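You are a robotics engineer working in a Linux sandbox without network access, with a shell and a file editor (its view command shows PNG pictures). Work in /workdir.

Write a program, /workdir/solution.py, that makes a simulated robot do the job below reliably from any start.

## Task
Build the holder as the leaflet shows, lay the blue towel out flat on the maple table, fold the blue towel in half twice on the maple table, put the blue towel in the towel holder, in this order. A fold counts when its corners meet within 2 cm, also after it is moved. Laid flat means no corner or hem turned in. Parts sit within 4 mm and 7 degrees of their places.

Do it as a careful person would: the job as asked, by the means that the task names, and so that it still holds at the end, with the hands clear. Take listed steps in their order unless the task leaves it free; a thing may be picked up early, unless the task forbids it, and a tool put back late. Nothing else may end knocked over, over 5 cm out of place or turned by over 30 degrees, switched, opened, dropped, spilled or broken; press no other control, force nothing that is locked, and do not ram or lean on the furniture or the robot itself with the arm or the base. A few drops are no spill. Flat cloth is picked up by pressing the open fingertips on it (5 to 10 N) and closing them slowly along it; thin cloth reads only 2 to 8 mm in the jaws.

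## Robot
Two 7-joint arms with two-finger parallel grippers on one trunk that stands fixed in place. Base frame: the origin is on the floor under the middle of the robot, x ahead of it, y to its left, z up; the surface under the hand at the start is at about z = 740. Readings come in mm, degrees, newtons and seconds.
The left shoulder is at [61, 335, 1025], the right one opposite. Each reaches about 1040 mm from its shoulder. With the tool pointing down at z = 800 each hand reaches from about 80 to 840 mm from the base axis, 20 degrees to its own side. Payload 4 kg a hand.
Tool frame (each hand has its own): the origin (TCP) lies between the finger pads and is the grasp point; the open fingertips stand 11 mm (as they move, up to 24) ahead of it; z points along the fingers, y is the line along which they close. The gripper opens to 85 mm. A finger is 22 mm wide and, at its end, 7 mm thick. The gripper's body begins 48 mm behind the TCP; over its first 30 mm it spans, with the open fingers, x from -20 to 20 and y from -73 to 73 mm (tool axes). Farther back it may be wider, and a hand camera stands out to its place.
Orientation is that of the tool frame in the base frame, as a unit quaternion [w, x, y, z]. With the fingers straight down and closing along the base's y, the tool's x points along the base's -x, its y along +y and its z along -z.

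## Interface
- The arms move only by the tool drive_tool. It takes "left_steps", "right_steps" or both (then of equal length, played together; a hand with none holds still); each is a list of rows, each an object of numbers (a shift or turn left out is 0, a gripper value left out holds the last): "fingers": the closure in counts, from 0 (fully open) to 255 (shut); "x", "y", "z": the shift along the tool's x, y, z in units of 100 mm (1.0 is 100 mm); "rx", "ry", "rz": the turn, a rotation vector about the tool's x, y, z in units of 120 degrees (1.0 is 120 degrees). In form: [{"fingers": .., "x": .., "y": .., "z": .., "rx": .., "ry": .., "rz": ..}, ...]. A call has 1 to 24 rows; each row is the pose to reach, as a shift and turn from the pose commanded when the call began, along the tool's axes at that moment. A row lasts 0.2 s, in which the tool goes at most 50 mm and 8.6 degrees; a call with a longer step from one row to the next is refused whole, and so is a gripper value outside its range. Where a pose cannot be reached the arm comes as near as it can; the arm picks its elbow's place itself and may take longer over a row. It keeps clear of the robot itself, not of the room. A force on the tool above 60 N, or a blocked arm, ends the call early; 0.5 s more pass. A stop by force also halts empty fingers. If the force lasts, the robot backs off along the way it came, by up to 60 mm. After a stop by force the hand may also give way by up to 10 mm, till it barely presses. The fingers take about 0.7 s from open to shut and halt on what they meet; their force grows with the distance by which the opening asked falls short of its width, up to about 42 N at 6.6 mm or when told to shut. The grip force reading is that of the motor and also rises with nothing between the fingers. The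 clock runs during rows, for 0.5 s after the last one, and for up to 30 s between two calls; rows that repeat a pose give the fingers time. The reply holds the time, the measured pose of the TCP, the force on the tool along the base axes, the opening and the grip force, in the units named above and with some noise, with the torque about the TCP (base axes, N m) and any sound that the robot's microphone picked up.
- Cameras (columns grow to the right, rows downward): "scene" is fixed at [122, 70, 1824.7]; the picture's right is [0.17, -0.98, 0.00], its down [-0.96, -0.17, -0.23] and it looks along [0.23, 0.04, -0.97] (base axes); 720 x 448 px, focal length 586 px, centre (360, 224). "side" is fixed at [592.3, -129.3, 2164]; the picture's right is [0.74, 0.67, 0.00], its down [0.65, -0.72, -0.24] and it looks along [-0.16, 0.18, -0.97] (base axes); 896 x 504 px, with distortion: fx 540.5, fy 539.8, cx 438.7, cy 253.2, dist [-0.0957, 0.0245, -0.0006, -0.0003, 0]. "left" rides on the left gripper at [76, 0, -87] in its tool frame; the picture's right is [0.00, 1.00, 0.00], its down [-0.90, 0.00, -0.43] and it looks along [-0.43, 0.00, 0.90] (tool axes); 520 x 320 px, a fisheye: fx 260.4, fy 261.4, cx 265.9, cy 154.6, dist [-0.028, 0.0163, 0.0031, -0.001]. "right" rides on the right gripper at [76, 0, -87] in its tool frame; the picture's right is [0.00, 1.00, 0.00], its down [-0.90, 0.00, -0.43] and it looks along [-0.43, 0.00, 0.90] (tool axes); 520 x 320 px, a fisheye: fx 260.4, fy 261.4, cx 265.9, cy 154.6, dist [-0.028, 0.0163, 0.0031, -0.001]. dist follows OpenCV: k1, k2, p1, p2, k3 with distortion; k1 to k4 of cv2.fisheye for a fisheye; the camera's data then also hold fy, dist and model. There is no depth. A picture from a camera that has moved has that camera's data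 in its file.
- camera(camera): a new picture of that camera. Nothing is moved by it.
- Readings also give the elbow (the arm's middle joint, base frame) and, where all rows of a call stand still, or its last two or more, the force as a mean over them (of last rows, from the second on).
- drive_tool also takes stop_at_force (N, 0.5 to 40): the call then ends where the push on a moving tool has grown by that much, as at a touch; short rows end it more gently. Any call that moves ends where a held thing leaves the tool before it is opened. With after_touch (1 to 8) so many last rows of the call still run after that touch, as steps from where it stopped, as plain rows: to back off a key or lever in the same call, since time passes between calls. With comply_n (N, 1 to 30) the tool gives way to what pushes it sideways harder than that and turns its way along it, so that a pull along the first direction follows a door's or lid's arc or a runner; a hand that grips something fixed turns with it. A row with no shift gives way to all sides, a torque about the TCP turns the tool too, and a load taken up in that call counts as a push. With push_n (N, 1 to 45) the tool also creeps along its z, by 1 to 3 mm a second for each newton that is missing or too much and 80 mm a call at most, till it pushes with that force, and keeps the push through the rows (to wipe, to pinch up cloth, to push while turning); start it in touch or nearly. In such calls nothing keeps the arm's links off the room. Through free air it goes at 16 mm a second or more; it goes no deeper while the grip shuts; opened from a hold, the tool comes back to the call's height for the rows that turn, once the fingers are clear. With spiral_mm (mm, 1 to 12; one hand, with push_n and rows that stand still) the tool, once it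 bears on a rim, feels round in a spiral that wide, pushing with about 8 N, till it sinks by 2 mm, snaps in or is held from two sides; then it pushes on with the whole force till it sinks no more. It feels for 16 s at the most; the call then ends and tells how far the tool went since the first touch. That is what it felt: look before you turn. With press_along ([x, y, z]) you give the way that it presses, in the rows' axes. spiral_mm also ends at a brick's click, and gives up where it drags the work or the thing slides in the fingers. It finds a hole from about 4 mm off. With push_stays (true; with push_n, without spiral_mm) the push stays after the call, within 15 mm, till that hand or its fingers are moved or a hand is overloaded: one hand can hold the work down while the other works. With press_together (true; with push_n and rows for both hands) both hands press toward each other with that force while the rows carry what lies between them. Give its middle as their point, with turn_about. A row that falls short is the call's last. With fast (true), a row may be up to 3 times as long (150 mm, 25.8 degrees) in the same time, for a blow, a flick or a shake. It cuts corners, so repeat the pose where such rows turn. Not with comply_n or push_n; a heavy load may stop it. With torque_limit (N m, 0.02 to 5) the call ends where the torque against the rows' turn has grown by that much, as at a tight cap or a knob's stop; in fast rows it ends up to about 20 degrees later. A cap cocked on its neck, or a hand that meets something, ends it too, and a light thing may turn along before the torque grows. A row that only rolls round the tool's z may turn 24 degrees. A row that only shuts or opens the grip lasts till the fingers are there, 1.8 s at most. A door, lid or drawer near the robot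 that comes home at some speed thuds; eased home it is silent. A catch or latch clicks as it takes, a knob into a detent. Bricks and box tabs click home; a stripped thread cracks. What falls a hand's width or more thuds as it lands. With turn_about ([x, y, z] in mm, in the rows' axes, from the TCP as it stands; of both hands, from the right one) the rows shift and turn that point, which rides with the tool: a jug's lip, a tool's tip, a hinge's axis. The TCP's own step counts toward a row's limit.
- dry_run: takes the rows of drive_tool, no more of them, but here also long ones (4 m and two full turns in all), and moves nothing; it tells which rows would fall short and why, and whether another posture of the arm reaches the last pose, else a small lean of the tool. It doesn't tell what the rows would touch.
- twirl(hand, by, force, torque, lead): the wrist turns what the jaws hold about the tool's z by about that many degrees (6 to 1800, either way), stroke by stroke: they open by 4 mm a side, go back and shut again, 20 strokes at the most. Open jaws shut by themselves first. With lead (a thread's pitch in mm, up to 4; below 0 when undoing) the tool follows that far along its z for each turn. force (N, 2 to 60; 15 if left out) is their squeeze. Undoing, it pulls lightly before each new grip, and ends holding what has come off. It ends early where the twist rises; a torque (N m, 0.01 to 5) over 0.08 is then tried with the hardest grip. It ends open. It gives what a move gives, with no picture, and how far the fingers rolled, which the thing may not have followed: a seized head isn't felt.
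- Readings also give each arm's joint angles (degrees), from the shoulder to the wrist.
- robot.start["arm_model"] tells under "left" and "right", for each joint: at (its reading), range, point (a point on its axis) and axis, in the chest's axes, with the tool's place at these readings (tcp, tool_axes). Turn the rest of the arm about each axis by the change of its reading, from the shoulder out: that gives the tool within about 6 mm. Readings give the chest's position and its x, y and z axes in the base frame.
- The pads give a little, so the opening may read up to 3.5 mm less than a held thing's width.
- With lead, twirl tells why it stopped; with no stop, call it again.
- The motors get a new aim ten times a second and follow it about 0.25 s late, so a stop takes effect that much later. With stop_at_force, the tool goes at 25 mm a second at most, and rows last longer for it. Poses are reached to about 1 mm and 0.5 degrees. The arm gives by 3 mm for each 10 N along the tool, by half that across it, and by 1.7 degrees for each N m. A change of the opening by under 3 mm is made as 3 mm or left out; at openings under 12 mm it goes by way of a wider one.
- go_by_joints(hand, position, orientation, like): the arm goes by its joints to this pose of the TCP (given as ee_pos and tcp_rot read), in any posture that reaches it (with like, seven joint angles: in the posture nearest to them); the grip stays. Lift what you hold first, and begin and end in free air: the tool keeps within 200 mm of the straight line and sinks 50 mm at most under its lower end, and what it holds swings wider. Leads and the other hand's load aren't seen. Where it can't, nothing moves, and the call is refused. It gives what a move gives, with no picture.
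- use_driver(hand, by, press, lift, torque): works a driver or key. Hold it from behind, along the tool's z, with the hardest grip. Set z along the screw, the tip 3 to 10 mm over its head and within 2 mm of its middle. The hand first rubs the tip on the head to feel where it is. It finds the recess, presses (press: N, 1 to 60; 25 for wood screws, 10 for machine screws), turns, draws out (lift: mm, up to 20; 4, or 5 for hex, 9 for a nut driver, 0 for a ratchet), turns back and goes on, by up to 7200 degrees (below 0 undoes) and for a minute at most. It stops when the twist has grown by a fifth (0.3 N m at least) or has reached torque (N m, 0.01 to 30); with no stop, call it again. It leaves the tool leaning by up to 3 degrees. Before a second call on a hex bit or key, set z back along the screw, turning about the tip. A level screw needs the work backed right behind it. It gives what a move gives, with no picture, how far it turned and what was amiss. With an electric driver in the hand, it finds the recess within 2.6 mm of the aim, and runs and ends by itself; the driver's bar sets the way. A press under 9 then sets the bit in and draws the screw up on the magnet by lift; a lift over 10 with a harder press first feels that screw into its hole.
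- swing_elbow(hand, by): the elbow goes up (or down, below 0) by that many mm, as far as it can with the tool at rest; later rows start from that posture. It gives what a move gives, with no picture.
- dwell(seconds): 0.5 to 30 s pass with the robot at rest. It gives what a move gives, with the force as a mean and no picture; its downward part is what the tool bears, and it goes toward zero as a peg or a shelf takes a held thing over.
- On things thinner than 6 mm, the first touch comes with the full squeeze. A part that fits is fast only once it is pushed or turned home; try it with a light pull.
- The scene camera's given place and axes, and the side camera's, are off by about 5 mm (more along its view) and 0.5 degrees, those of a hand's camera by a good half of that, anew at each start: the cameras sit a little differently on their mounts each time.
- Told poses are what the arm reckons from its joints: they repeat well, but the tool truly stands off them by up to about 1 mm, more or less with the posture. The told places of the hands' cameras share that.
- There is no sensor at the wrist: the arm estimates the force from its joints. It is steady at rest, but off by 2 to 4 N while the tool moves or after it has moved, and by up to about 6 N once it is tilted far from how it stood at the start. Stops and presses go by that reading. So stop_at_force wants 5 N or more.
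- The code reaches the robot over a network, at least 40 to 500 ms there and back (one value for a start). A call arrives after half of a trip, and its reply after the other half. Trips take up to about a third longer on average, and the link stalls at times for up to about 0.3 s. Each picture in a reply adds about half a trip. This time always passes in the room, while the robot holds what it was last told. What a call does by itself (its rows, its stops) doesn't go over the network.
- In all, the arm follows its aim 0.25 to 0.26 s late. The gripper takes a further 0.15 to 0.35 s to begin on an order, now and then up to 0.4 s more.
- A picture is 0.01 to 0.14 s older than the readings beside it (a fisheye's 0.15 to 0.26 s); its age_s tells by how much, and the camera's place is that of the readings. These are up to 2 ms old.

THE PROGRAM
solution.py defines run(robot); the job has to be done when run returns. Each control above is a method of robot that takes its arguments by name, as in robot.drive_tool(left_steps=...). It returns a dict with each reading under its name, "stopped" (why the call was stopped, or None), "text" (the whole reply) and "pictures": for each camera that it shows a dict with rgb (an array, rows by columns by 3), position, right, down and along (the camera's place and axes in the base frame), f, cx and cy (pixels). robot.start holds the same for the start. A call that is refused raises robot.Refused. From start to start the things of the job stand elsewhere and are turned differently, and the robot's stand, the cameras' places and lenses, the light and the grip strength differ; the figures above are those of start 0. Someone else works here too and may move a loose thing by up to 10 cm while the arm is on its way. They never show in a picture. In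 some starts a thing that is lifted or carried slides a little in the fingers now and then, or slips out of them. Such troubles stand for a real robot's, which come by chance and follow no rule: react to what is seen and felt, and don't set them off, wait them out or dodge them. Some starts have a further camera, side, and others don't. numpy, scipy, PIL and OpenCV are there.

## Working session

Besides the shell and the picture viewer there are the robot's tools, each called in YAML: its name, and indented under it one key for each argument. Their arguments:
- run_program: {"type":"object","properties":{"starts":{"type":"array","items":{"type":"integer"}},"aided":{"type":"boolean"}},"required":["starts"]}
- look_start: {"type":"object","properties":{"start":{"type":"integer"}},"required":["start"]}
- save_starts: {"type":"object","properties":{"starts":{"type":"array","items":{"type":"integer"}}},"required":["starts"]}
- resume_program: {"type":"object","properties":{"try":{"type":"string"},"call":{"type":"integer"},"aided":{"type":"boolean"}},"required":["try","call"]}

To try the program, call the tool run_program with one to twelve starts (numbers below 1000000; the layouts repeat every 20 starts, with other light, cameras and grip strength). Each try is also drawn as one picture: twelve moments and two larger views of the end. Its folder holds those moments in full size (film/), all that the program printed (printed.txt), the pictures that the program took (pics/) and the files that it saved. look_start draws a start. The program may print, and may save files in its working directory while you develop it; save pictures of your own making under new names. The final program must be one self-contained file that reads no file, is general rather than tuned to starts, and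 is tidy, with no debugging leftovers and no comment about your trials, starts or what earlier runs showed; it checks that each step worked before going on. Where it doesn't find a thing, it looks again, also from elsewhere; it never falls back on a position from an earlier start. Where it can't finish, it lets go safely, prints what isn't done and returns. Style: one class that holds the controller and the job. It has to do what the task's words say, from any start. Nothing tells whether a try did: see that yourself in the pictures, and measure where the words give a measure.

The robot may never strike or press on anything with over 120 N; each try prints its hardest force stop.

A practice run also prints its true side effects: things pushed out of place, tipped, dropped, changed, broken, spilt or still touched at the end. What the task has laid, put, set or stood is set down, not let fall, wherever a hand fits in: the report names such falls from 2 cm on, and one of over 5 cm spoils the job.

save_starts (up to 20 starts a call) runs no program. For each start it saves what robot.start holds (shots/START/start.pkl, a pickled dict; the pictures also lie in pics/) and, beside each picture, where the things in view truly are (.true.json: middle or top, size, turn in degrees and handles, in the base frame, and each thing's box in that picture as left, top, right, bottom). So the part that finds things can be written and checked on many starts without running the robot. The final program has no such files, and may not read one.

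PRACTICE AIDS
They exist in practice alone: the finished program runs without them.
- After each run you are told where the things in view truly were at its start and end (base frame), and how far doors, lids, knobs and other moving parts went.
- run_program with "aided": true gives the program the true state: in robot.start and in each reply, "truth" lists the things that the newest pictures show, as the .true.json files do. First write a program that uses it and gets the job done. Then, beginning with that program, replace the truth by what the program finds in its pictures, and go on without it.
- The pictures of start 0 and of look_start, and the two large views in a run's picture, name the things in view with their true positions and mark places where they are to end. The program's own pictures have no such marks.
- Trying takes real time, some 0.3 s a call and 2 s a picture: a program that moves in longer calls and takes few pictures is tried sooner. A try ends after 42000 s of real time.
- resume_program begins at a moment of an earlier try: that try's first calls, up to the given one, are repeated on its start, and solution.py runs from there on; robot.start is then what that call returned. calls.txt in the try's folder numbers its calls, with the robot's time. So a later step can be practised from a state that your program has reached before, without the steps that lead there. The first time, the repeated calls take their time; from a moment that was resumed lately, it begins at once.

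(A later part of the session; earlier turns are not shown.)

```bash
cd /workdir; ls; wc -l src/*.py; cat mk.sh mkl.sh; cat src/a_head.py src/b_move.py
```

```text
base.py
c1.py
cloth0.py
cloth1.py
e1.py
e10.py
e11.py
e12.py
e13.py
e14.py
e15.py
e16.py
e17.py
e18.py
e19.py
e2.py
e20.py
e21.py
e22.py
e23.py
e24.py
e25.py
e26.py
e27.py
e28.py
e29.py
e3.py
e30.py
e31.py
e32.py
e33.py
e34.py
e35.py
e36.py
e37.py
e38.py
e39.py
e4.py
e40.py
e41.py
e42.py
e43.py
e44.py
e45.py
e46.py
e47.py
e48.py
e49.py
e5.py
e50.py
e51.py
e52.py
e53.py
e54.py
e55.py
e56.py
e57.py
e58.py
e6.py
e7.py
e8.py
e9.py
f2.py
jl.py
lab.py
lg.py
lib0.py
m1.py
m2.py
mk.sh
mkl.sh
mock.py
mont.py
motion.py
nb.py
old
pics
runs
shots
solution.py
src
st.py
start0
sv.sh
t1.py
t10.py
t11.py
t12.py
t13.py
t14.py
t15.py
t16.py
t17.py
t18.py
t19.py
t2.py
t20.py
t21.py
t22.py
t23.py
t3.py
t4.py
t5.py
t6.py
t7.py
t8.py
t9.py
tc.py
tk.py
ts.sh
tv.py
tw.py
tz.py
v
vt.py
  326 src/a_head.py
  220 src/b_move.py
  146 src/c_see.py
  293 src/d_build.py
  251 src/e_towel.py
   56 src/y_dev.py
 1292 total
#!/bin/bash
cd /workdir; cat src/[a-x]_*.py src/y_dev.py $1 > solution.py; python -c "import solution"
#!/bin/bash
# mkl.sh eN.py run start : lab build with that try's camera mounts
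cd /workdir; rm -rf /tmp/variants; mkdir -p /tmp/variants; (cat src/[a-x]_*.py src/y_dev.py lab.py; echo "MOUNT = $(cat runs/$(printf %03d $2)_start$3/mount.txt)"; cat $1) > solution.py; python -c "import solution"
"""Build the towel holder, lay the towel flat, fold it twice and put it in the holder.

Lengths are in mm, angles in degrees and forces in N, in the robot's base frame. A hand's pose is
(x, y, z, yaw, pitch, roll), where x, y, z is the place of its shut fingertips. Everything is found
with the two hand cameras, which are first calibrated on the holder's base.
"""
from contextlib import suppress
from itertools import chain, combinations, permutations, product
from types import SimpleNamespace

import cv2
import numpy as np
from scipy.optimize import differential_evolution
from scipy.spatial.transform import Rotation

HANDS = {'left': 1, 'right': -1}                 # each with the sign of y on its side
TABLE = 740.0                   # height of the table top
EDGE = 195.0                    # x of its near edge
TIP = 24.0                      # shut fingertips ahead of the TCP
WRIST = 309.0                   # wrist behind the TCP
UPPER_ARM, FOREARM = 421.0, 314.0
REACH = (268.0, 705.0)          # wrist distances from the shoulder that the arms manage
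OPEN = 85.0                     # the jaws' widest opening
CLEAR = 900.0                   # fingertip height for going from place to place
CARRY = 843.0                   # height of a carried slat's lower edge

BASE = (284.0, 224.0, 19.0)     # parts as length, width, height
SIDE = (260.0, 10.0, 60.0)
CROSS = (236.0, 10.0, 68.0)
GROOVE = (261.8, 11.8, 12.0)
GROOVE_OFFSET = 98.0            # grooves from the base's middle line
NOTCH_OFFSET = 110.0            # a side slat's notch from its middle
BITE = 36.0                     # how far the fingertips reach down a slat
SEARCH = (0, 1.3, -1.3, 2.6, -2.6, 3.9, -3.9, 5.2, -5.2)    # offsets at which a seat is felt for

TOWEL = (390.0, 270.0)
STRIPES = 38.6                  # the pitch of its white stripes, which run lengthwise
MARGINS = (23.5, 13.5)          # the first stripe's middle from either long hem
STRIP, PACKET = (390.0, 135.0), (195.0, 135.0)      # the towel folded once and twice
PINCH, WIDE = 48.0, 82.0        # the openings from which one layer, or all layers, are pinched up
INSET = 12.0                    # how far inside a hem the middle of a fingertip goes

CELL = 2.0                      # the top view's grid covers the table within reach
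GRID = np.stack(np.meshgrid(np.arange(150, 720, CELL), np.arange(-560, 800, CELL), indexing='ij'), -1)


def unit(v):
    return np.asarray(v, float) / (np.linalg.norm(v, axis=-1, keepdims=True) + 1e-12)


def heading(angle):
    return np.array([np.cos(np.radians(angle)), np.sin(np.radians(angle))])


def bearing(v):
    return float(np.degrees(np.arctan2(v[1], v[0])))


def wrap(angle, about=0.0, period=360.0):
    return about + (angle - about + period / 2) % period - period / 2


def angle_between(axes, others):
    return np.degrees(Rotation.from_matrix(axes.T @ others).magnitude())


def pose(place, yaw, pitch=0.0, roll=0.0):
    return np.array([*place, yaw, pitch, roll], float)


def frame(yaw, pitch=0.0, roll=0.0):
    """Tool axes: pitch leans the fingers about their closing line, roll leans them along it."""
    return Rotation.from_euler('ZXY', [yaw, roll, 180 - pitch], degrees=True).as_matrix()


def one_row(origin, start, place, axes):
    """The place and axes, or as much of the way to them as one row may go."""
    shift, turn = place - origin, Rotation.from_matrix(start.T @ axes).as_rotvec(degrees=True)
    share = 1 / max(1, np.linalg.norm(shift) / 49.5, np.linalg.norm(turn) / 8.5)
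    return origin + share * shift, start @ Rotation.from_rotvec(share * turn, degrees=True).as_matrix()


def drawn_back(width):
    """How far the fingertips stand behind their shut place at this opening."""
    return 57 * (np.cos(np.radians(6)) - np.sqrt(1 - (width / 114 - 0.1045) ** 2))


def part(size, middle, axes):
    """A box whose axes run along its length, width and height."""
    return SimpleNamespace(size=size, middle=np.array(middle, float), axes=axes, yaw=bearing(axes[:, 0]))


def standing(size, xy, bottom, yaw, tilt=0.0, lean=0.0):
    """A part with its lowest corner at the height bottom; tilt dips its front end, lean turns it about its length."""
    axes = Rotation.from_euler('ZYX', [yaw, tilt, lean], degrees=True).as_matrix()
    return part(size, [*xy, bottom + abs(axes[2]) @ size / 2], axes)


def foot(thing):
    return thing.middle[2] - abs(thing.axes[2]) @ thing.size / 2


def local(thing, along, across=0.0):
    """The xy of a point given in a part's own axes."""
    return thing.middle[:2] + along * heading(thing.yaw) + across * heading(thing.yaw + 90)


def sample(view, image, points):
    """The image's values where these points show in the view; 0 outside the picture."""
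    x, y, z = np.moveaxis((points - view.place) @ view.axes, -1, 0)
    radius = np.hypot(x, y) + 1e-9
    angle = np.arctan2(radius, z)
    scale = angle * np.polyval([*view.dist[::-1], 1], np.minimum(angle, 1.4) ** 2) / radius
    column, row = x * scale * view.focal[0] + view.centre[0], y * scale * view.focal[1] + view.centre[1]
    return cv2.remap(image, np.atleast_2d(column).astype(np.float32), np.atleast_2d(row).astype(np.float32),
                     cv2.INTER_LINEAR).reshape(x.shape + image.shape[2:])


def overhead(view, image, z):
    """The image as a top view of the plane at height z."""
    return sample(view, image, np.dstack([GRID, np.full(GRID.shape[:2], z)]))


def hits(thing, eye, points):
    """Which sight lines from the eye through the points meet the part."""
    axes, half = thing.axes, np.array(thing.size) / 2
    origin, rays = (eye - thing.middle) @ axes, (points - eye) @ axes + 1e-9
    a, b = (-half - origin) / rays, (half - origin) / rays
    return np.minimum(a, b).max(-1) < np.maximum(a, b).min(-1)


def outline(thing, eye):
    """Points on the part's outline as seen from the eye, and unit normals toward the brighter side."""
    axes, half = thing.axes, np.array(thing.size) / 2
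    near = (eye - thing.middle) @ axes
    edges = []
    for (i, j), a, b in product(combinations(range(3), 2), (-1, 1), (-1, 1)):
        if (a * near[i] > half[i]) != (b * near[j] > half[j]):
            out = a * np.eye(3)[i] + b * np.eye(3)[j]
            edges.append((out * half, 3 - i - j, half[3 - i - j], np.zeros(3)))
    if thing.size == BASE:
        for side, (i, j), a in product((-1, 1), ((0, 1), (1, 0)), (-1, 1)):
            middle = np.array([0, side * GROOVE_OFFSET, half[2]])
            edges.append((middle + a * GROOVE[i] / 2 * np.eye(3)[i], j, GROOVE[j] / 2, middle))
    points, normals = [], []
    for middle, k, length, inside in edges:
        steps = np.linspace(3 - length, length - 3, max(2, int(length / 3)))
        normal = unit(np.cross(middle - near, np.eye(3)[k]))
        points.append(middle + steps[:, None] * np.eye(3)[k])
        normals.append(np.tile(normal * np.sign(normal @ (middle - inside)), (len(steps), 1)))
    return np.vstack(points) @ axes.T + thing.middle, np.vstack(normals) @ axes.T


def inside(thing, xy, margin=0.0):
    """Which of the points lie within the part's footprint, grown by the margin."""
    offset = xy - thing.middle[:2]
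    return ((abs(offset @ heading(thing.yaw)) < thing.size[0] / 2 + margin)
            & (abs(offset @ heading(thing.yaw + 90)) < thing.size[1] / 2 + margin))


def oblongs(evidence, size, rim, least, step=3):
    """The xy and yaw of oblongs, best first, in a top view that is 1 on them and -1 around them."""
    reach = int((np.hypot(*size[:2]) / 2 + rim) / CELL) + 1
    offsets = np.moveaxis(np.mgrid[-reach:reach + 1, -reach:reach + 1], 0, -1) * CELL
    yaws, scores = np.arange(-90, 90, step), []
    for yaw in yaws:
        shape = standing(size, (0, 0), 0, yaw)
        inner = inside(shape, offsets)
        outer = inside(shape, offsets, rim) & ~inner
        kernel = (inner / inner.sum() - outer / outer.sum()).astype(np.float32) / 2
        scores.append(cv2.filter2D(evidence, -1, kernel, borderType=cv2.BORDER_CONSTANT))
    score, yaw = np.max(scores, 0), yaws[np.argmax(scores, 0)]
    while score.max() > least:
        at = np.unravel_index(score.argmax(), score.shape)
        yield GRID[at], float(yaw[at])
        score[inside(standing(size, GRID[at], 0, yaw[at]), GRID, rim)] = 0


def likeness(states, size, views):
    """How well slats match the unexplained walnut and edges in the views; a state holds standing's numbers."""
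    half, unit_axes = np.array(size) / 2, np.eye(3)
    edges = [(a * unit_axes[i], b * unit_axes[j], step * unit_axes[3 - i - j], weight)
             for (i, j), steps, weight in (((1, 2), np.linspace(-0.75, 0.75, 8), 1), ((0, 2), [0], 3),
                                           ((0, 1), [-0.35, 0.35], 2))
             for a, b, step in product((-1, 1), (-1, 1), steps)]
    first, second, steps, weights = map(np.array, zip(*edges))
    rim, out = (first + second + steps) * half, 2.5 * (first + second)
    rounded = (second[:, 2] > 0) & ((first[:, 0] < 0) | (first[:, 0] > 0) & (size == CROSS))
    rim[rounded] -= 1.1 * out[rounded]
    core = np.array(list(product(np.linspace(-0.9, 0.9, 6), [0], (-0.7, 0, 0.7)))) * half
    axes = Rotation.from_euler('ZYX', states[:, 3:], degrees=True).as_matrix()
    middles = states[:, :3] + np.outer(abs(axes[:, 2]) @ half, [0, 0, 1])
    points = middles[:, None] + np.vstack([rim, rim - out, rim + out, core]) @ axes.transpose(0, 2, 1)
    score = 0
    for view in views:
        eye = np.einsum('nij,ni->nj', axes, view.place - middles)
        a, b = (eye @ normals.T > abs(normals) @ half for normals in (first, second))
        on, within, beyond, body = np.split(sample(view, view.unexplained, points), len(rim) * np.arange(1, 4), 1)
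        score += (np.average(on[..., 1], 1, (a | b) * weights) + 0.4 * body[..., 0].mean(1)
                  + 0.3 * np.average((within - beyond)[..., 0], 1, (a ^ b) * weights))
    return score / len(views)


def evolve(seeds, size, views):
    """The score and the slat that evolve from these states."""
    seeds = seeds + np.random.default_rng(0).normal(0, 1.2, (50, 6))
    low, high = seeds.min(0) - [25, 25, 25, 10, 15, 25], seeds.max(0) + [25, 25, 25, 10, 15, 25]
    low[2] = TABLE
    result = differential_evolution(
        lambda states: -likeness(states.T, size, views), list(zip(low, high)), strategy='randtobest1bin', maxiter=200,
        tol=0.002, init=seeds, mutation=(0.4, 0.9), recombination=0.9, polish=False, vectorized=True,
        updating='deferred', seed=0)
    return -result.fun, standing(size, result.x[:2], *result.x[2:])


def best_slat(sizes, views):
    """The score and the slat that match the views best."""
    rng, count, found = np.random.default_rng(0), 4000, []
    walnut = np.mean([overhead(view, view.unexplained[..., 0], TABLE + 35) for view in views], 0)
    cells = GRID[(walnut > 0.25) & (GRID[..., 0] > 220) & (GRID[..., 0] < 560)]
    if len(cells) < 50:
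        return 0.0, None
    for leans in (np.zeros(count), np.where(rng.random(count) < 0.5, 90, rng.uniform(20, 160, count))):
        yaws = np.where(rng.random(count) < 0.5, rng.normal(0, 12, count), rng.uniform(-90, 90, count))
        seeds = np.column_stack([rng.choice(cells, count), TABLE + rng.choice([0, 12, 19, 28, 67], count),
                                 yaws, np.zeros(count), leans])
        seeds = seeds[np.argsort(-likeness(seeds, sizes[0], views))[:50]]
        found += [evolve(seeds, size, views) for size in set(sizes)]
    slat = notched(max(found, key=lambda pair: pair[0])[1], views)
    angles = Rotation.from_matrix(slat.axes).as_euler('ZYX', degrees=True)
    return evolve(np.array([*slat.middle[:2], foot(slat), *angles]), slat.size, views)


def notched(slat, views):
    """The slat with its axes turned so that its notches are where the views show them."""
    places, edge = ([NOTCH_OFFSET], 1) if slat.size == SIDE else ([-GROOVE_OFFSET, GROOVE_OFFSET], -1)
    spots = [((0, 0, edge), (0, 0, edge * slat.size[2] / 2))]
    spots += [((0, side, 0), (0, 5 * side, edge * (slat.size[2] / 2 - depth))) for side in (-1, 1) for depth in (6, 16)]
    scores = {}
    for flip in ((1, 1, 1), (-1, -1, 1), (1, -1, -1), (-1, 1, -1)):
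        axes, scores[flip] = slat.axes * flip, 0.0
        for view, along, (normal, spot) in product(views, places, spots):
            lines = np.add.outer([along, 0.7 * along], np.arange(-8, 9, 1.0))[..., None] * [1, 0, 0] + spot
            points = slat.middle + lines @ axes.T
            notch, plain = sample(view, view.ridge, points).mean(1)
            facing = unit(view.place - points[0, 8]) @ axes @ normal
            scores[flip] += max(facing, 0) ** 2 * (notch - plain - 0.06) * sample(view, view.free, points).min()
    return part(slat.size, slat.middle, slat.axes * max(scores, key=scores.get))


def disc(cells):
    return cv2.getStructuringElement(cv2.MORPH_ELLIPSE, (cells, cells))


def read(image, xy):
    """A top view's values at these places."""
    cells = np.clip(np.rint((xy - GRID[0, 0]) / CELL).astype(int), 0, np.array(image.shape) - 1)
    return image[cells[..., 0], cells[..., 1]]


def own_corners(towel):
    """The places on the towel's outline that look most like its own corners, with the ways of the long and short hem."""
    patch = np.array(list(product((5, 13, 21, 29), np.arange(3, 40, 3.0))))
    rim = np.array([(-6, b) for b in range(-6, 37, 6)] + [(a, -6) for a in range(0, 25, 6)], float)
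    found = []
    for yaw, turn in product(range(0, 360, 6), (90, -90)):
        ways = np.array([heading(yaw), heading(yaw + turn)])
        places = towel.outline[:, None] + patch @ ways
        blue, white = read(towel.blue, places), read(towel.white, places)
< truncated lines 398-405 >
            corners.append(SimpleNamespace(xy=towel.outline[i], hems=ways, score=score))
    return corners


def hems(towel):
    """For each hem that starts at a likely corner: its length, how far it shows, and its two ends.

    An end has its xy, its score, and the ways along the hem and into the cloth.
    """
    corners = own_corners(towel)
    for length, order in zip(TOWEL, (1, -1)):
        ends = [SimpleNamespace(xy=corner.xy, score=corner.score, along=corner.hems[::order][0], into=corner.hems[::order][1])
                for corner in corners]
        for end in ends:
            runs = (towel.outline - end.xy) @ end.along - 0.6 * abs((towel.outline - end.xy) @ end.into)
            xy = towel.outline[runs.argmax()]
            back = unit(end.xy - xy)
            tip = SimpleNamespace(xy=xy, score=0.4, along=back, into=heading(wrap(bearing(back) + 90, bearing(end.into), 180)))
            yield length, runs.max(), end, next(
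                (other for other in ends if other.score > 0.6 and np.linalg.norm(other.xy - xy) < 25
                 and other.along @ tip.along > 0.8 and other.into @ tip.into > 0.7), tip)


def four_sides(points):
    """The corners, in turn, of the four straight sides along an outline, and how far it strays from them."""
    corners = cv2.boxPoints(cv2.minAreaRect(points.astype(np.float32))).astype(float)
    for _ in range(2):
        lines = []
        for a, b in zip(corners, np.roll(corners, -1, 0)):
            across = unit([a[1] - b[1], b[0] - a[0]])
            along, off = (points - a) @ (b - a) / np.sum((b - a) ** 2), (points - a) @ across
            side = (abs(along - 0.5) < 0.44) & (abs(off) < 25)
            slope, start = np.polyfit(along[side], off[side], 1) if side.sum() > 10 else (0, 0)
            lines.append(np.cross([*(a + start * across), 1], [*(b + (start + slope) * across), 1]))
        meetings = np.cross(np.roll(lines, 1, 0), lines)
        corners = meetings[:, :2] / meetings[:, 2:]
    strays = [abs(cv2.pointPolygonTest(shape.astype(np.float32), tuple(map(float, point)), True))
              for shape, others in ((corners, points), (points, corners)) for point in others]
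    return corners, max(strays)


def measures(towel, size, stray):
    """Whether the towel lies as an oblong of this size, from which its outline strays by no more than this."""
    sides = np.roll(towel.sides, -int(towel.sides[1] > towel.sides[0]))
    return towel.stray < stray and np.all(abs(sides - [*size, *size]) < stray + 3)


class TowelJob:
    """The controller and the job."""

    def __init__(self, robot):
        self.robot, self.reading = robot, robot.start
        self.shoulder = {hand: np.array(robot.start['chest position']) + [61, side * 335, 0] for hand, side in HANDS.items()}
        self.mount = {hand: np.zeros(6) for hand in HANDS}      # each camera's error in shift and turn
        self.calibrated = set()
        self.tint = dict.fromkeys(HANDS, (0, 0.16, -0.35))      # the most table each camera has seen, and its colour
        self.at, self.sent = {}, {}                             # last aim as a pose, and as TCP place and axes
        self.held = {}                                          # the opening under which a hand has lost its load
        self.base = None
        self.seated = []                                        # the places that hold their slat
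        self.lane = None                                        # the free table's range in y, beside the holder
        self.dragged = False                                    # whether the last move dragged the towel
        for hand in HANDS:
            self.sync(hand)

    # ------------------------------------------------------------------ moving

    def axes(self, hand):
        return Rotation.from_quat(np.roll(self.reading[hand + '_tcp_rot'], -1)).as_matrix()

    def tip(self, hand):
        return self.reading[hand + '_ee_pos'] + TIP * self.axes(hand)[:, 2]

    def width(self, hand):
        return self.reading[hand + '_grip_width']

    def sync(self, hand):
        """Take the measured pose as the aim. The wrist's joint tells which full turn the yaw is in."""
        axes, tip = self.axes(hand), self.tip(hand)
        yaw, roll, pitch = Rotation.from_matrix(axes * [-1, 1, -1]).as_euler('ZXY', degrees=True)
        forearm = tip - (TIP + WRIST) * axes[:, 2] - self.reading[hand + '_elbow']
        twist = self.reading[hand + '_joint angles'][6] * HANDS[hand]
        self.at[hand] = pose(tip, wrap(yaw, bearing(forearm) - 180 - twist), -pitch, roll)
        self.sent[hand] = tip - TIP * axes[:, 2], axes

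    def easy_yaw(self, hand, xy):
        """The yaw at which the wrist is in the middle of its range."""
        return bearing(xy[:2] - self.shoulder[hand][:2]) - 180

    def posture(self, hand, aim):
        """The wrist's bearing and distance from the shoulder, and the lean of an upright arm's upper part."""
        wrist = aim[:3] - (TIP + WRIST) * frame(*aim[3:])[:, 2] - self.shoulder[hand]
        far = np.linalg.norm(wrist)
        lift = np.arccos(np.clip((UPPER_ARM ** 2 + far ** 2 - FOREARM ** 2) / (2 * UPPER_ARM * far), -1, 1))
        return bearing(wrist), far, np.degrees(np.arccos(wrist[2] / far) - lift)

    def reaches(self, hand, aim, margin=3.0):
        """Whether the arm takes this pose with its elbow ahead of the shoulder and the wrist within its turn."""
        toward, far, lean = self.posture(hand, aim)
        return REACH[0] + margin < far < REACH[1] - margin and lean > 9 and 8 < toward - aim[3] < 352

    def vantage(self, hand, xy, height, yaw=None, slant=0.0, above=0.0):
        """A pose in which the camera, at this height, sees the place this far above the picture's middle."""
        yaw, target = self.easy_yaw(hand, xy) if yaw is None else yaw, np.array([*xy, TABLE + 30])
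        for pitch in sorted(range(-55, 16, 4), key=lambda pitch: abs(pitch + 25 - above - slant)):
            sight = frame(yaw, pitch + 25 - above)[:, 2]
            camera = target + sight * (height - target[2]) / sight[2]
            aim = pose(camera - frame(yaw, pitch) @ [76, 0, -87 - TIP], yaw, pitch)
            if self.reaches(hand, aim):
                break
        return aim

    def holding(self, hand, thing, grip):
        """The pose of a hand whose pose in the part's own axes is grip."""
        turned = thing.axes @ frame(*grip[3:]) * [-1, 1, -1]
        yaw, roll, pitch = Rotation.from_matrix(turned).as_euler('ZXY', degrees=True)
        aim = pose(thing.middle + thing.axes @ grip[:3], yaw, -pitch, roll)
        aim[3] = wrap(yaw, self.posture(hand, aim)[0] - 180)
        return aim

    def tool(self, hand, aim):
        """The TCP's place and axes for a pose, leaning as far as the arm's reach demands."""
        axes, arm = frame(*aim[3:]), aim[:3] - self.shoulder[hand]
        far, long = np.linalg.norm(arm), TIP + WRIST
        least, most = np.arccos(np.clip((far ** 2 + long ** 2 - np.square(REACH)) / (2 * long * far), -1, 1))
        angle = np.arccos(np.clip(axes[:, 2] @ arm / far, -1, 1))
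        lean = unit(np.cross(arm, axes[:, 2])) * (np.clip(angle, least, most) - angle)
        axes = Rotation.from_rotvec(lean).as_matrix() @ axes
        return aim[:3] - TIP * axes[:, 2], axes

    def play(self, paths, widths=None, **options):
        """Drive the hands through their poses, one to a row. True if they arrived.

        A load that leaves its hand raises InterruptedError with the place where that happened.
        """
        count = len(next(iter(paths.values())))
        for first in range(0, count, 24):
            span = range(first, min(count, first + 24))
            rows = {hand + '_steps': [] for hand in paths}
            last = dict(self.sent)
            for hand, i in product(paths, span):
                origin, start = self.sent[hand]
                place, axes = last[hand] = one_row(*last[hand], *self.tool(hand, paths[hand][i]))
                turn = Rotation.from_matrix(start.T @ axes).as_rotvec(degrees=True)
                values = np.concatenate([(place - origin) @ start / 100, turn / 120]).tolist()
                row = dict(zip(('x', 'y', 'z', 'rx', 'ry', 'rz'), values))
                if widths and hand in widths:
                    row['fingers'] = float(np.clip(255 * (1 - np.broadcast_to(widths[hand], count)[i] / OPEN), 0, 255))
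                rows[hand + '_steps'].append(row)
            self.reading = self.robot.drive_tool(**rows, **options)
            arrived = [self.arrived(hand, paths[hand][span[-1]], options.get('push_n')) for hand in paths]
            for hand, least in self.held.items():
                if self.width(hand) < least:
                    del self.held[hand]
                    raise InterruptedError(self.tip(hand)[:2])
            if not all(arrived):
                return False
        return True

    def arrived(self, hand, aim, push):
        """Note where a call has left the hand's aim, and tell whether it is the one asked for."""
        place, axes = self.tool(hand, aim)
        measured = np.array(self.reading[hand + '_ee_pos'])
        off, askew = np.linalg.norm(measured - place), angle_between(axes, self.axes(hand))
        if push and askew < 3:
            measured += 0.3 * push * axes[:, 2]         # the arm gives by this much
            self.at[hand], self.sent[hand] = pose(measured + TIP * axes[:, 2], *aim[3:]), (measured, axes)
        elif self.reading['stopped'] or off > 8 or askew > 3:
            self.sync(hand)
            return False
        else:
            self.at[hand] = aim.copy()
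            self.sent[hand] = place if off < 1.5 else measured, axes if askew < 0.7 else self.axes(hand)
        return not self.reading['stopped']

    def trace(self, curve, step=45.0, turn=8.0, hold=0, ease=False, widths=None, **options):
        """Follow a curve, which gives the hands' poses from 0 to 1, in rows of this step and turn."""
        knots = np.linspace(0, 1, 41)
        cost = np.full(40, 1e-6)
        for hand in curve(0):
            tools = [self.tool(hand, curve(u)[hand]) for u in knots]
            cost = np.maximum(cost, [max(np.linalg.norm(b[0] - a[0]) / step, angle_between(a[1], b[1]) / turn)
                                     for a, b in zip(tools, tools[1:])])
        total = np.concatenate([[0], np.cumsum(cost)])
        gains = np.ones(int(np.ceil(total[-1])) + 2 * ease)
        if ease and len(gains) > 4:
            gains[[0, 1, -2, -1]] = 1 / 3, 2 / 3, 2 / 3, 1 / 3
        rows = [curve(u) for u in np.interp(np.cumsum(gains) / gains.sum() * total[-1], total, knots)]
        rows += rows[-1:] * hold
        return self.play({hand: [row[hand] for row in rows] for hand in rows[0]}, widths, **options)

    def go(self, aims, **options):
        start = {hand: self.at[hand].copy() for hand in aims}
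        return self.trace(lambda u: {hand: start[hand] + u * (aims[hand] - start[hand]) for hand in aims}, **options)

    def carry(self, aims, **options):
        """Take both hands to their poses, turning the line between them rather than shortening it on the way."""
        start = {hand: self.at[hand].copy() for hand in HANDS}
        first, last = ((poses['left'] - poses['right'])[:2] for poses in (start, aims))

        def curve(u):
            gap = (1 - u) * np.linalg.norm(first) + u * np.linalg.norm(last)
            bulge = gap * heading(bearing(first) + u * wrap(bearing(last) - bearing(first))) - (1 - u) * first - u * last
            return {hand: (1 - u) * start[hand] + u * aims[hand] + pose([*(side * bulge / 2), 0], 0)
                    for hand, side in HANDS.items()}
        return self.trace(curve, **options)

    def shift(self, hands, by, **options):
        return self.go({hand: self.at[hand] + pose(by, 0) for hand in hands}, **options)

    def press(self, hands, force, rows=3, **options):
        """Press along the fingers from where the hands are."""
        return self.play({hand: [self.at[hand]] * rows for hand in hands}, push_n=force, **options)

    def grip(self, hands, width):
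        self.held = {hand: least for hand, least in self.held.items() if hand not in hands}
        self.play({hand: [self.at[hand]] * 3 for hand in hands}, {hand: width for hand in hands})

    def untangle(self, hand):
        """Bring an arm whose elbow has gone round the shoulder back to an upright posture."""
        joints = self.reading[hand + '_joint angles']
        if joints[1] > 0 and abs(joints[2]) < 120:
            return
        aim = pose([430, np.clip(self.at[hand][1], *self.shoulder[hand][1] + [-150, 150]), 980], self.at[hand][3])
        toward, _, lean = self.posture(hand, aim)
        twist = np.clip(toward - 180 - aim[3], -150, 150)
        aim[3] = toward - 180 - twist
        place, axes = self.tool(hand, aim)
        side = HANDS[hand]
        with suppress(self.robot.Refused):
            self.reading = self.robot.go_by_joints(
                hand=hand, position=place.tolist(), orientation=np.roll(Rotation.from_matrix(axes).as_quat(), 1).tolist(),
                like=[float(-side * toward), float(lean), 0, 95, 0, 70, float(side * twist)])
            self.sync(hand)

    def travel(self, aims, **options):
        """Go to poses by way of a height that clears everything on the table."""
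        def lifted(aim):
            return aim + pose([0, 0, max(0, CLEAR - aim[2])], 0)
        for _ in range(3):
            low = {hand: lifted(self.at[hand]) for hand in aims if self.at[hand][2] < CLEAR - 5}
            if low:
                self.go(low)
            for hand in aims:
                self.untangle(hand)
            down = {hand: aim for hand, aim in aims.items() if aim[2] < CLEAR}
            if self.go({hand: lifted(aim) for hand, aim in aims.items()}, **options) and (not down or self.go(down)):
                return
        if any(np.linalg.norm(self.at[hand][:3] - aim[:3]) > 80 for hand, aim in aims.items()):
            raise RuntimeError('a hand could not get to its place')

    def use(self, hand):
        """Take the other hand out of this one's way."""
        other, side = ('right', -1) if hand == 'left' else ('left', 1)
        rest = pose([340, side * 560, 960], -180)
        if np.linalg.norm(self.at[other][:3] - rest[:3]) > 10:
            self.travel({other: rest})

    def set_down(self):
        """Lower whatever is still held, over the free table if that is known, and let go."""
        hands, self.held = list(self.held), {}
        if hands:
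            xy = np.mean([self.at[hand][:2] for hand in hands], 0)
            if self.lane:
                self.shift(hands, [*(np.clip(xy, (330, self.lane[0] + 60), (520, self.lane[1] - 50)) - xy), 0])
            self.shift(hands, [0, 0, TABLE + 5 - min(self.at[hand][2] for hand in hands)], step=10, stop_at_force=9)
        for hand in HANDS:
            if self.at[hand][2] < CLEAR or hand in hands:
                self.let_go(hand, self.width(hand))
```

```bash
cd /workdir; cat src/e_towel.py
```

```text
    # ------------------------------------------------------------------ handling the towel

    def towel_view(self, hand, y):
        xy = (470, y + 110) if hand == 'left' else (385, y - 110)
        return self.vantage(hand, xy, 1170, -180, 0, 14)

    def see_towel(self):
        """Look for the towel with both hands, beside the holder first, and note how much table is free for it."""
        holder = max(local(self.base, a * BASE[0] / 2, BASE[1] / 2)[1] for a in (-1, 1))
        apart = max(0, 300 - (self.at['left'] - self.at['right'])[1]) / 2
        for aside in (0, apart) if apart else ():
            self.go({hand: self.at[hand] + pose([0, side * aside, max(0, CLEAR - self.at[hand][2])], 0)
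                     for hand, side in HANDS.items()})
        for y in holder + np.array([230, 30, 400]):
            for hand in sorted(HANDS, key=lambda hand: HANDS[hand] * (self.at[hand][1] - y)):
                self.travel({hand: self.towel_view(hand, y)}, widths={hand: OPEN}, hold=1)
            towel = self.towel_in([self.look(hand) for hand in HANDS])
            if towel:
                board = cv2.erode(towel.other.astype(np.uint8), np.ones((5, 5))) > 0
                board &= (abs(GRID[..., 0] - 400) < 160) & (GRID[..., 1] > holder + 300)
                limit = GRID[board][:, 1].min(initial=self.lane[1] if self.lane else holder + 500)
                self.lane = holder, max(limit, holder + 430)
                return towel
        raise RuntimeError('the towel was not found')

    def footing(self, hand, xy, yaw, splay=0.0, z=TABLE):
        """The pose in which both fingertips touch down here, the wrist leaning to its own side or as its reach demands."""
        splay *= -HANDS[hand] * np.sin(np.radians(yaw))
        aims = [pose([*xy, z + 11 * abs(np.sin(np.radians(pitch)))], yaw, pitch)
                for pitch in sorted(range(-40, 41, 2), key=lambda pitch: abs(pitch - splay))]
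        return next((aim for aim in aims if REACH[0] + 3 < self.posture(hand, aim)[1] < REACH[1] - 3), aims[0])

    def stroke(self, outward, start, end, push):
        """Shut or open the fingers along the cloth while they press on it; only the outward one moves, if there is one."""
        self.press(outward, push)
        start, end = (value if isinstance(value, dict) else dict.fromkeys(outward, value) for value in (start, end))
        rows = int(max(abs(end[hand] - start[hand]) for hand in outward) / 4)
        widths = {hand: np.interp(np.arange(1, rows + 4), [0, rows], [start[hand], end[hand]]) for hand in outward}
        paths = {hand: [self.at[hand] + pose((drawn_back(width) - drawn_back(start[hand])) * self.axes(hand)[:, 2]
                                             + np.append(way, 0) * (width - start[hand]) / 2, 0)
                        for width in widths[hand]] for hand, way in outward.items()}
        if not self.play(paths, widths, push_n=push):
            self.grip(outward, min(end.values()))

    GAP, PUSH, EASE = 0, 7, 7

    def touch(self, aims, width):
        """Set the fingertips down at this opening."""
        width = width if isinstance(width, dict) else dict.fromkeys(aims, width)
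        self.travel({hand: aim + pose([0, 0, 45], 0) for hand, aim in aims.items()}, widths=width)
        self.go({hand: aim + pose(drawn_back(width[hand]) * frame(*aim[3:])[:, 2], 0) for hand, aim in aims.items()},
                step=8, stop_at_force=9)

    def pinch(self, aims, outward, width=PINCH):
        """Pinch up a ridge of cloth with each of these hands; one that reads too thin is smoothed out again."""
        outward = {hand: outward[hand] for hand in aims}
        self.touch(aims, width)
        self.cn('touch')
        self.stroke(outward, width, self.GAP, self.PUSH)
        if self.GAP:
            self.cn('tent')
            self.shift(aims, [0, 0, self.EASE])
            self.play({hand: [self.at[hand]] * 7 for hand in aims}, dict.fromkeys(aims, np.linspace(self.GAP, -20, 8)[1:]))
        self.say('closed')
        self.cn('closed')
        self.shift(aims, [0, 0, 4], hold=2)
        self.shift(aims, [0, 0, 36], step=10)
        self.say('pinched')
        if min(map(self.width, aims)) < 1:
            self.shift(aims, [0, 0, -38], step=10)
            self.stroke(outward, 0, width, 5)
            raise InterruptedError(self.tip(next(iter(aims)))[:2])
        self.held.update(dict.fromkeys(aims, 1.0))

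    def lay(self, ends, toward, drop, brush, start=1.0, low=22, taut=False):
        """Bring the hanging towel down along a curve on which its lower hem trails over the table."""
        def curve(u, above=0):
            high = start * (1 - u)
            back = drop * high + brush * (0.2 * high + 0.8 * high ** 3) if taut else (drop + brush) * high ** 1.6
            return {hand: end + pose([*(-back * toward), drop * high + low * u + above], 0) for hand, end in ends.items()}
        if start == 1:
            self.go(curve(0, 25), step=22, ease=True, hold=3)
        self.go(curve(0), step=16)
        self.trace(curve, step=20, ease=True)

    def wipe(self, ends):
        """Let the hanging towel down in front of the table and draw it over the edge, which opens its lower hem."""
        for x, z, pitch in ((-10, 260, 28), (-20, 120, 30), (55, 120, 20), (135, 120, 0)):
            self.go({hand: pose([EDGE + x, end[1], TABLE + z], end[3], pitch) for hand, end in ends.items()},
                    step=20 if x < 0 else 14, ease=x < 0)

    def unpinch(self, ends, outward, width=PINCH + 6):
        """Set the pinched ridge down inward, so that the flap beyond it lies outward, and smooth it out."""
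        self.held = {}
        self.go({hand: end + pose([*(-15 * outward[hand]), 3], 0) for hand, end in ends.items()}, step=6)
        self.stroke({hand: 1.5 * way for hand, way in outward.items()}, 0, width, 4)
        self.shift(ends, [0, 0, 70], step=20)

    def corner_grip(self, hand, end, line, place):
        """The pose for pinching a hem's end, and the yaw that turns the hem onto the line at its new place."""
        xy = end.xy + INSET * end.into + (PINCH / 2 + 9 if end.score > 0.6 else 15) * end.along
        turn = wrap(bearing(-HANDS[hand] * line) - bearing(end.along))
        easy = (self.easy_yaw(hand, place) + self.easy_yaw(hand, xy) + turn) / 2
        yaw = wrap(bearing(line) + 90, easy, 180)
        return self.footing(hand, xy, yaw - turn), yaw

    def clearest_hem(self, towel, rng):
        """The length of the hem to lift the towel by, its end for each hand, and whether it is a far hem with open corners."""
        choices = []
        for length, shown, *pair in hems(towel):
            ends = dict(zip(HANDS, sorted(pair, key=lambda end: end.xy @ [0.7, -1])))
            scores = [end.score for end in pair]
            far = length == TOWEL[0] and pair[0].into[0] < -0.5
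            beyond = 2 * any(np.linalg.norm(end.xy - self.shoulder[hand][:2]) > 860 or end.xy[0] < EDGE + 5
                             for hand, end in ends.items())
            merit = sum(scores) + min(shown / length, 1) + 0.4 * (far and scores[1] > 0.6) - beyond + rng.normal(0, 0.03)
            choices.append((merit, length, ends, far and min(scores) > 0.85))
        return max(choices, key=lambda choice: choice[0])[1:]

    def spread(self, length, ends):
        """Lift the towel by the ends of a hem, stretch that and lay the towel down."""
        self.say(f'{length} ' + ' '.join(f'{c.xy} {c.score:.2f} a{bearing(c.along):.0f} i{bearing(c.into):.0f}' for c in ends.values()), [])
        line = np.array([0, 1] if length == TOWEL[0] else [-1, 0])
        toward = np.rint(heading(bearing(line) + wrap(bearing(ends['right'].into) - bearing(ends['right'].along)) + 180))
        drop, gap = sum(TOWEL) - length - INSET, length - 92
        middle = np.array([400, np.mean(self.lane)])
        place = middle + toward * 0.45 * drop
        grips = {hand: self.corner_grip(hand, end, line, place + HANDS[hand] * line * gap / 2) for hand, end in ends.items()}
        outward = {hand: -end.along for hand, end in ends.items()}
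        if np.linalg.norm((grips['left'][0] - grips['right'][0])[:2]) < 200:
            first, second = sorted(HANDS, key=lambda hand: -ends[hand].score)
            self.use(first)
            self.pinch({first: grips[first][0]}, {first: (0, 0)})
            outward[second] = 0, 0
        self.pinch({hand: grips[hand][0] for hand in HANDS if hand not in self.held}, outward)

        def held(xy, gap, up=0):
            return {hand: self.footing(hand, xy + side * line * gap / 2, grips[hand][1], 16) + pose([0, 0, up], 0)
                    for hand, side in HANDS.items()}
        self.carry(held(middle, min(gap, np.linalg.norm((self.at['left'] - self.at['right'])[:2])), drop + 25), step=25, ease=True)
        if not self.go(held(middle, gap, drop + 25), step=5, stop_at_force=6):
            gap = (self.at['left'] - self.at['right'])[:2] @ line - 4
        self.say(f'gap {gap:.0f}')
        aims = held(place, gap)
        if toward[0] > 0:
            self.wipe(aims)
        self.lay(aims, toward, drop, 50, 0.47 if toward[0] > 0 else 1)
        self.unpinch(aims, {hand: side * line for hand, side in HANDS.items()})

    def unroll(self, towel):
        """Drag the towel toward the robot under the fingertips, which rolls out what is tucked under its far side."""
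        way = min(140, towel.outline[:, 0].min() - EDGE - 10)
        self.touch({hand: self.footing(hand, towel.middle + [-10, side * 115], -180) for hand, side in HANDS.items()}, 0)
        self.press(HANDS, 6)
        self.shift(HANDS, [-way, 0, 0], step=10, push_n=6)
        self.say('dragged')
        self.shift(HANDS, [0, 0, 70], step=20)

    def open_out(self, towel, attempt):
        """Make one move toward a flat towel."""
        length, ends, ready = self.clearest_hem(towel, np.random.default_rng(attempt))
        roomy = towel.outline[:, 0].min() > EDGE + 70
        self.dragged = not (self.dragged or ready) and roomy and towel.cloth.sum() * CELL ** 2 > 0.62 * np.prod(TOWEL)
        self.unroll(towel) if self.dragged else self.spread(length, ends)

    def crease_down(self, ends, toward, drop, brush, sweep):
        """Lay the towel down by its crease, let go and sweep the standing crease over."""
        self.lay(ends, toward, drop, brush, low=8, taut=True)
        self.say('low'); self.cn('low')
        self.grip(HANDS, 24)
        if sweep:
            self.shift(HANDS, [0, 0, 10], step=10)
            self.shift(HANDS, [*(sweep * toward), 10], step=10)
        self.shift(HANDS, [0, 0, 70], step=20)

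    def fold(self, towel, toward, end, widths, shift, insets, splay, sweep):
        """Pinch the line across the towel's middle at both its ends, lift it and lay the towel down doubled."""
        corners = np.roll(towel.corners, int(abs(unit(towel.corners[1] - towel.corners[0]) @ toward) < 0.7), 0)
        right, left = sorted(((corners[0] + corners[1]) / 2, (corners[2] + corners[3]) / 2), key=sum)
        length = (corners[1] - corners[0] + corners[2] - corners[3]) / 2
        line = unit(unit(left - right) + heading(wrap(bearing(length) + 90, bearing(left - right), 180)))
        middle = (left + right) / 2 - shift * toward
        spans = (towel.outline - middle)[abs((towel.outline - middle) @ unit(length)) < 35] @ line
        aims, ends = {}, {}
        for (hand, side), inset in zip(HANDS.items(), insets):
            offset, z = np.mean(spans[side * spans > 0]) - side * inset, TABLE + 11 * np.sin(np.radians(splay))
            xy = middle + offset * line
            yaw = wrap(bearing(-side * line), self.easy_yaw(hand, xy))
            aims[hand] = pose([*xy, z], yaw, splay)
            ends[hand] = pose([*(end + offset * abs(toward[::-1])), z], 90 * round(yaw / 90), splay)
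        drop = (np.linalg.norm(length) - widths[0]) / 2
        self.pinch(aims, dict.fromkeys(aims, (0, 0)), dict(zip(HANDS, widths)))
        self.shift(aims, [0, 0, drop], step=20)
        self.cn('hung')
        self.crease_down(ends, toward, drop + 15, 55, sweep)

    def stow(self, towel, bite=44, insets=(17, 22)):
        """Push the packet's last crease up into the jaws and lay the packet into the holder over its left wall."""
        self.find_base('right')
        right, left = sorted(sorted(towel.corners, key=lambda corner: corner[0])[:2], key=lambda corner: corner[1])
        line, middle = unit(left - right), (left + right) / 2
        outward, toward = heading(bearing(line) + 90), heading(self.base.yaw - 90)
        aims, ends = {}, {}
        for (hand, side), inset, pitch in zip(HANDS.items(), insets, (0, 18)):
            offset, z = side * (np.linalg.norm(left - right) / 2 - inset), TABLE + 11 * np.sin(np.radians(pitch))
            aims[hand] = pose([*(middle + offset * line + (8 - bite) / 2 * outward), z], bearing(line) - 360, pitch, -2)
            ends[hand] = pose([*local(self.base, -28 - offset, bite - 72), z + BASE[2]], self.base.yaw - 180, pitch)
        self.pinch(aims, dict.fromkeys(HANDS, outward), bite + 8)
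        drop = PACKET[1] - bite + 25
        self.shift(HANDS, [0, 0, drop + 50], step=20)
        self.cn('hung')
        self.carry({hand: end + pose([*(-(drop + 45) * toward), drop + 70], 0) for hand, end in ends.items()}, step=22, ease=True)
        self.say('over'); self.cn('over')
        self.crease_down(ends, toward, drop, 45, 30)

    def see_stowed(self):
        """The towel as it shows from above the holder."""
        views = []
        for along in (-40, 40):
            self.travel({'right': self.vantage('right', local(self.base, along), 1100, self.base.yaw - 180, 0, 14)},
                        widths={'right': OPEN}, hold=1)
            views.append(self.look('right'))
        return self.towel_in(views, TABLE + BASE[2] + 6)

    def pack_towel(self):
        """Flatten the towel, fold it twice and stow it, going on from how it is seen to lie after each move."""
        folds = 0
        for attempt in range(self.moves):
            towel = self.see_towel()
            try:
                if measures(towel, TOWEL, 11):
                    self.say('FLAT', [])
                    folds = 1
                    self.fold_lengthwise(towel)
                elif folds >= 1 and measures(towel, STRIP, 17):
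                    self.say('STRIP', [])
                    folds = 2
                    self.fold_across(towel)
                elif folds == 2 and measures(towel, PACKET, 17):
                    self.say('PACKET', [])
                    self.stow(towel)
                    self.say('STOWED', [])
                    return self.see_stowed()
                else:
                    folds = 0
                    self.open_out(towel, attempt)
            except InterruptedError:
                self.say('SLIPPED')
                self.set_down()
        raise RuntimeError('the towel did not come to lie right')
```

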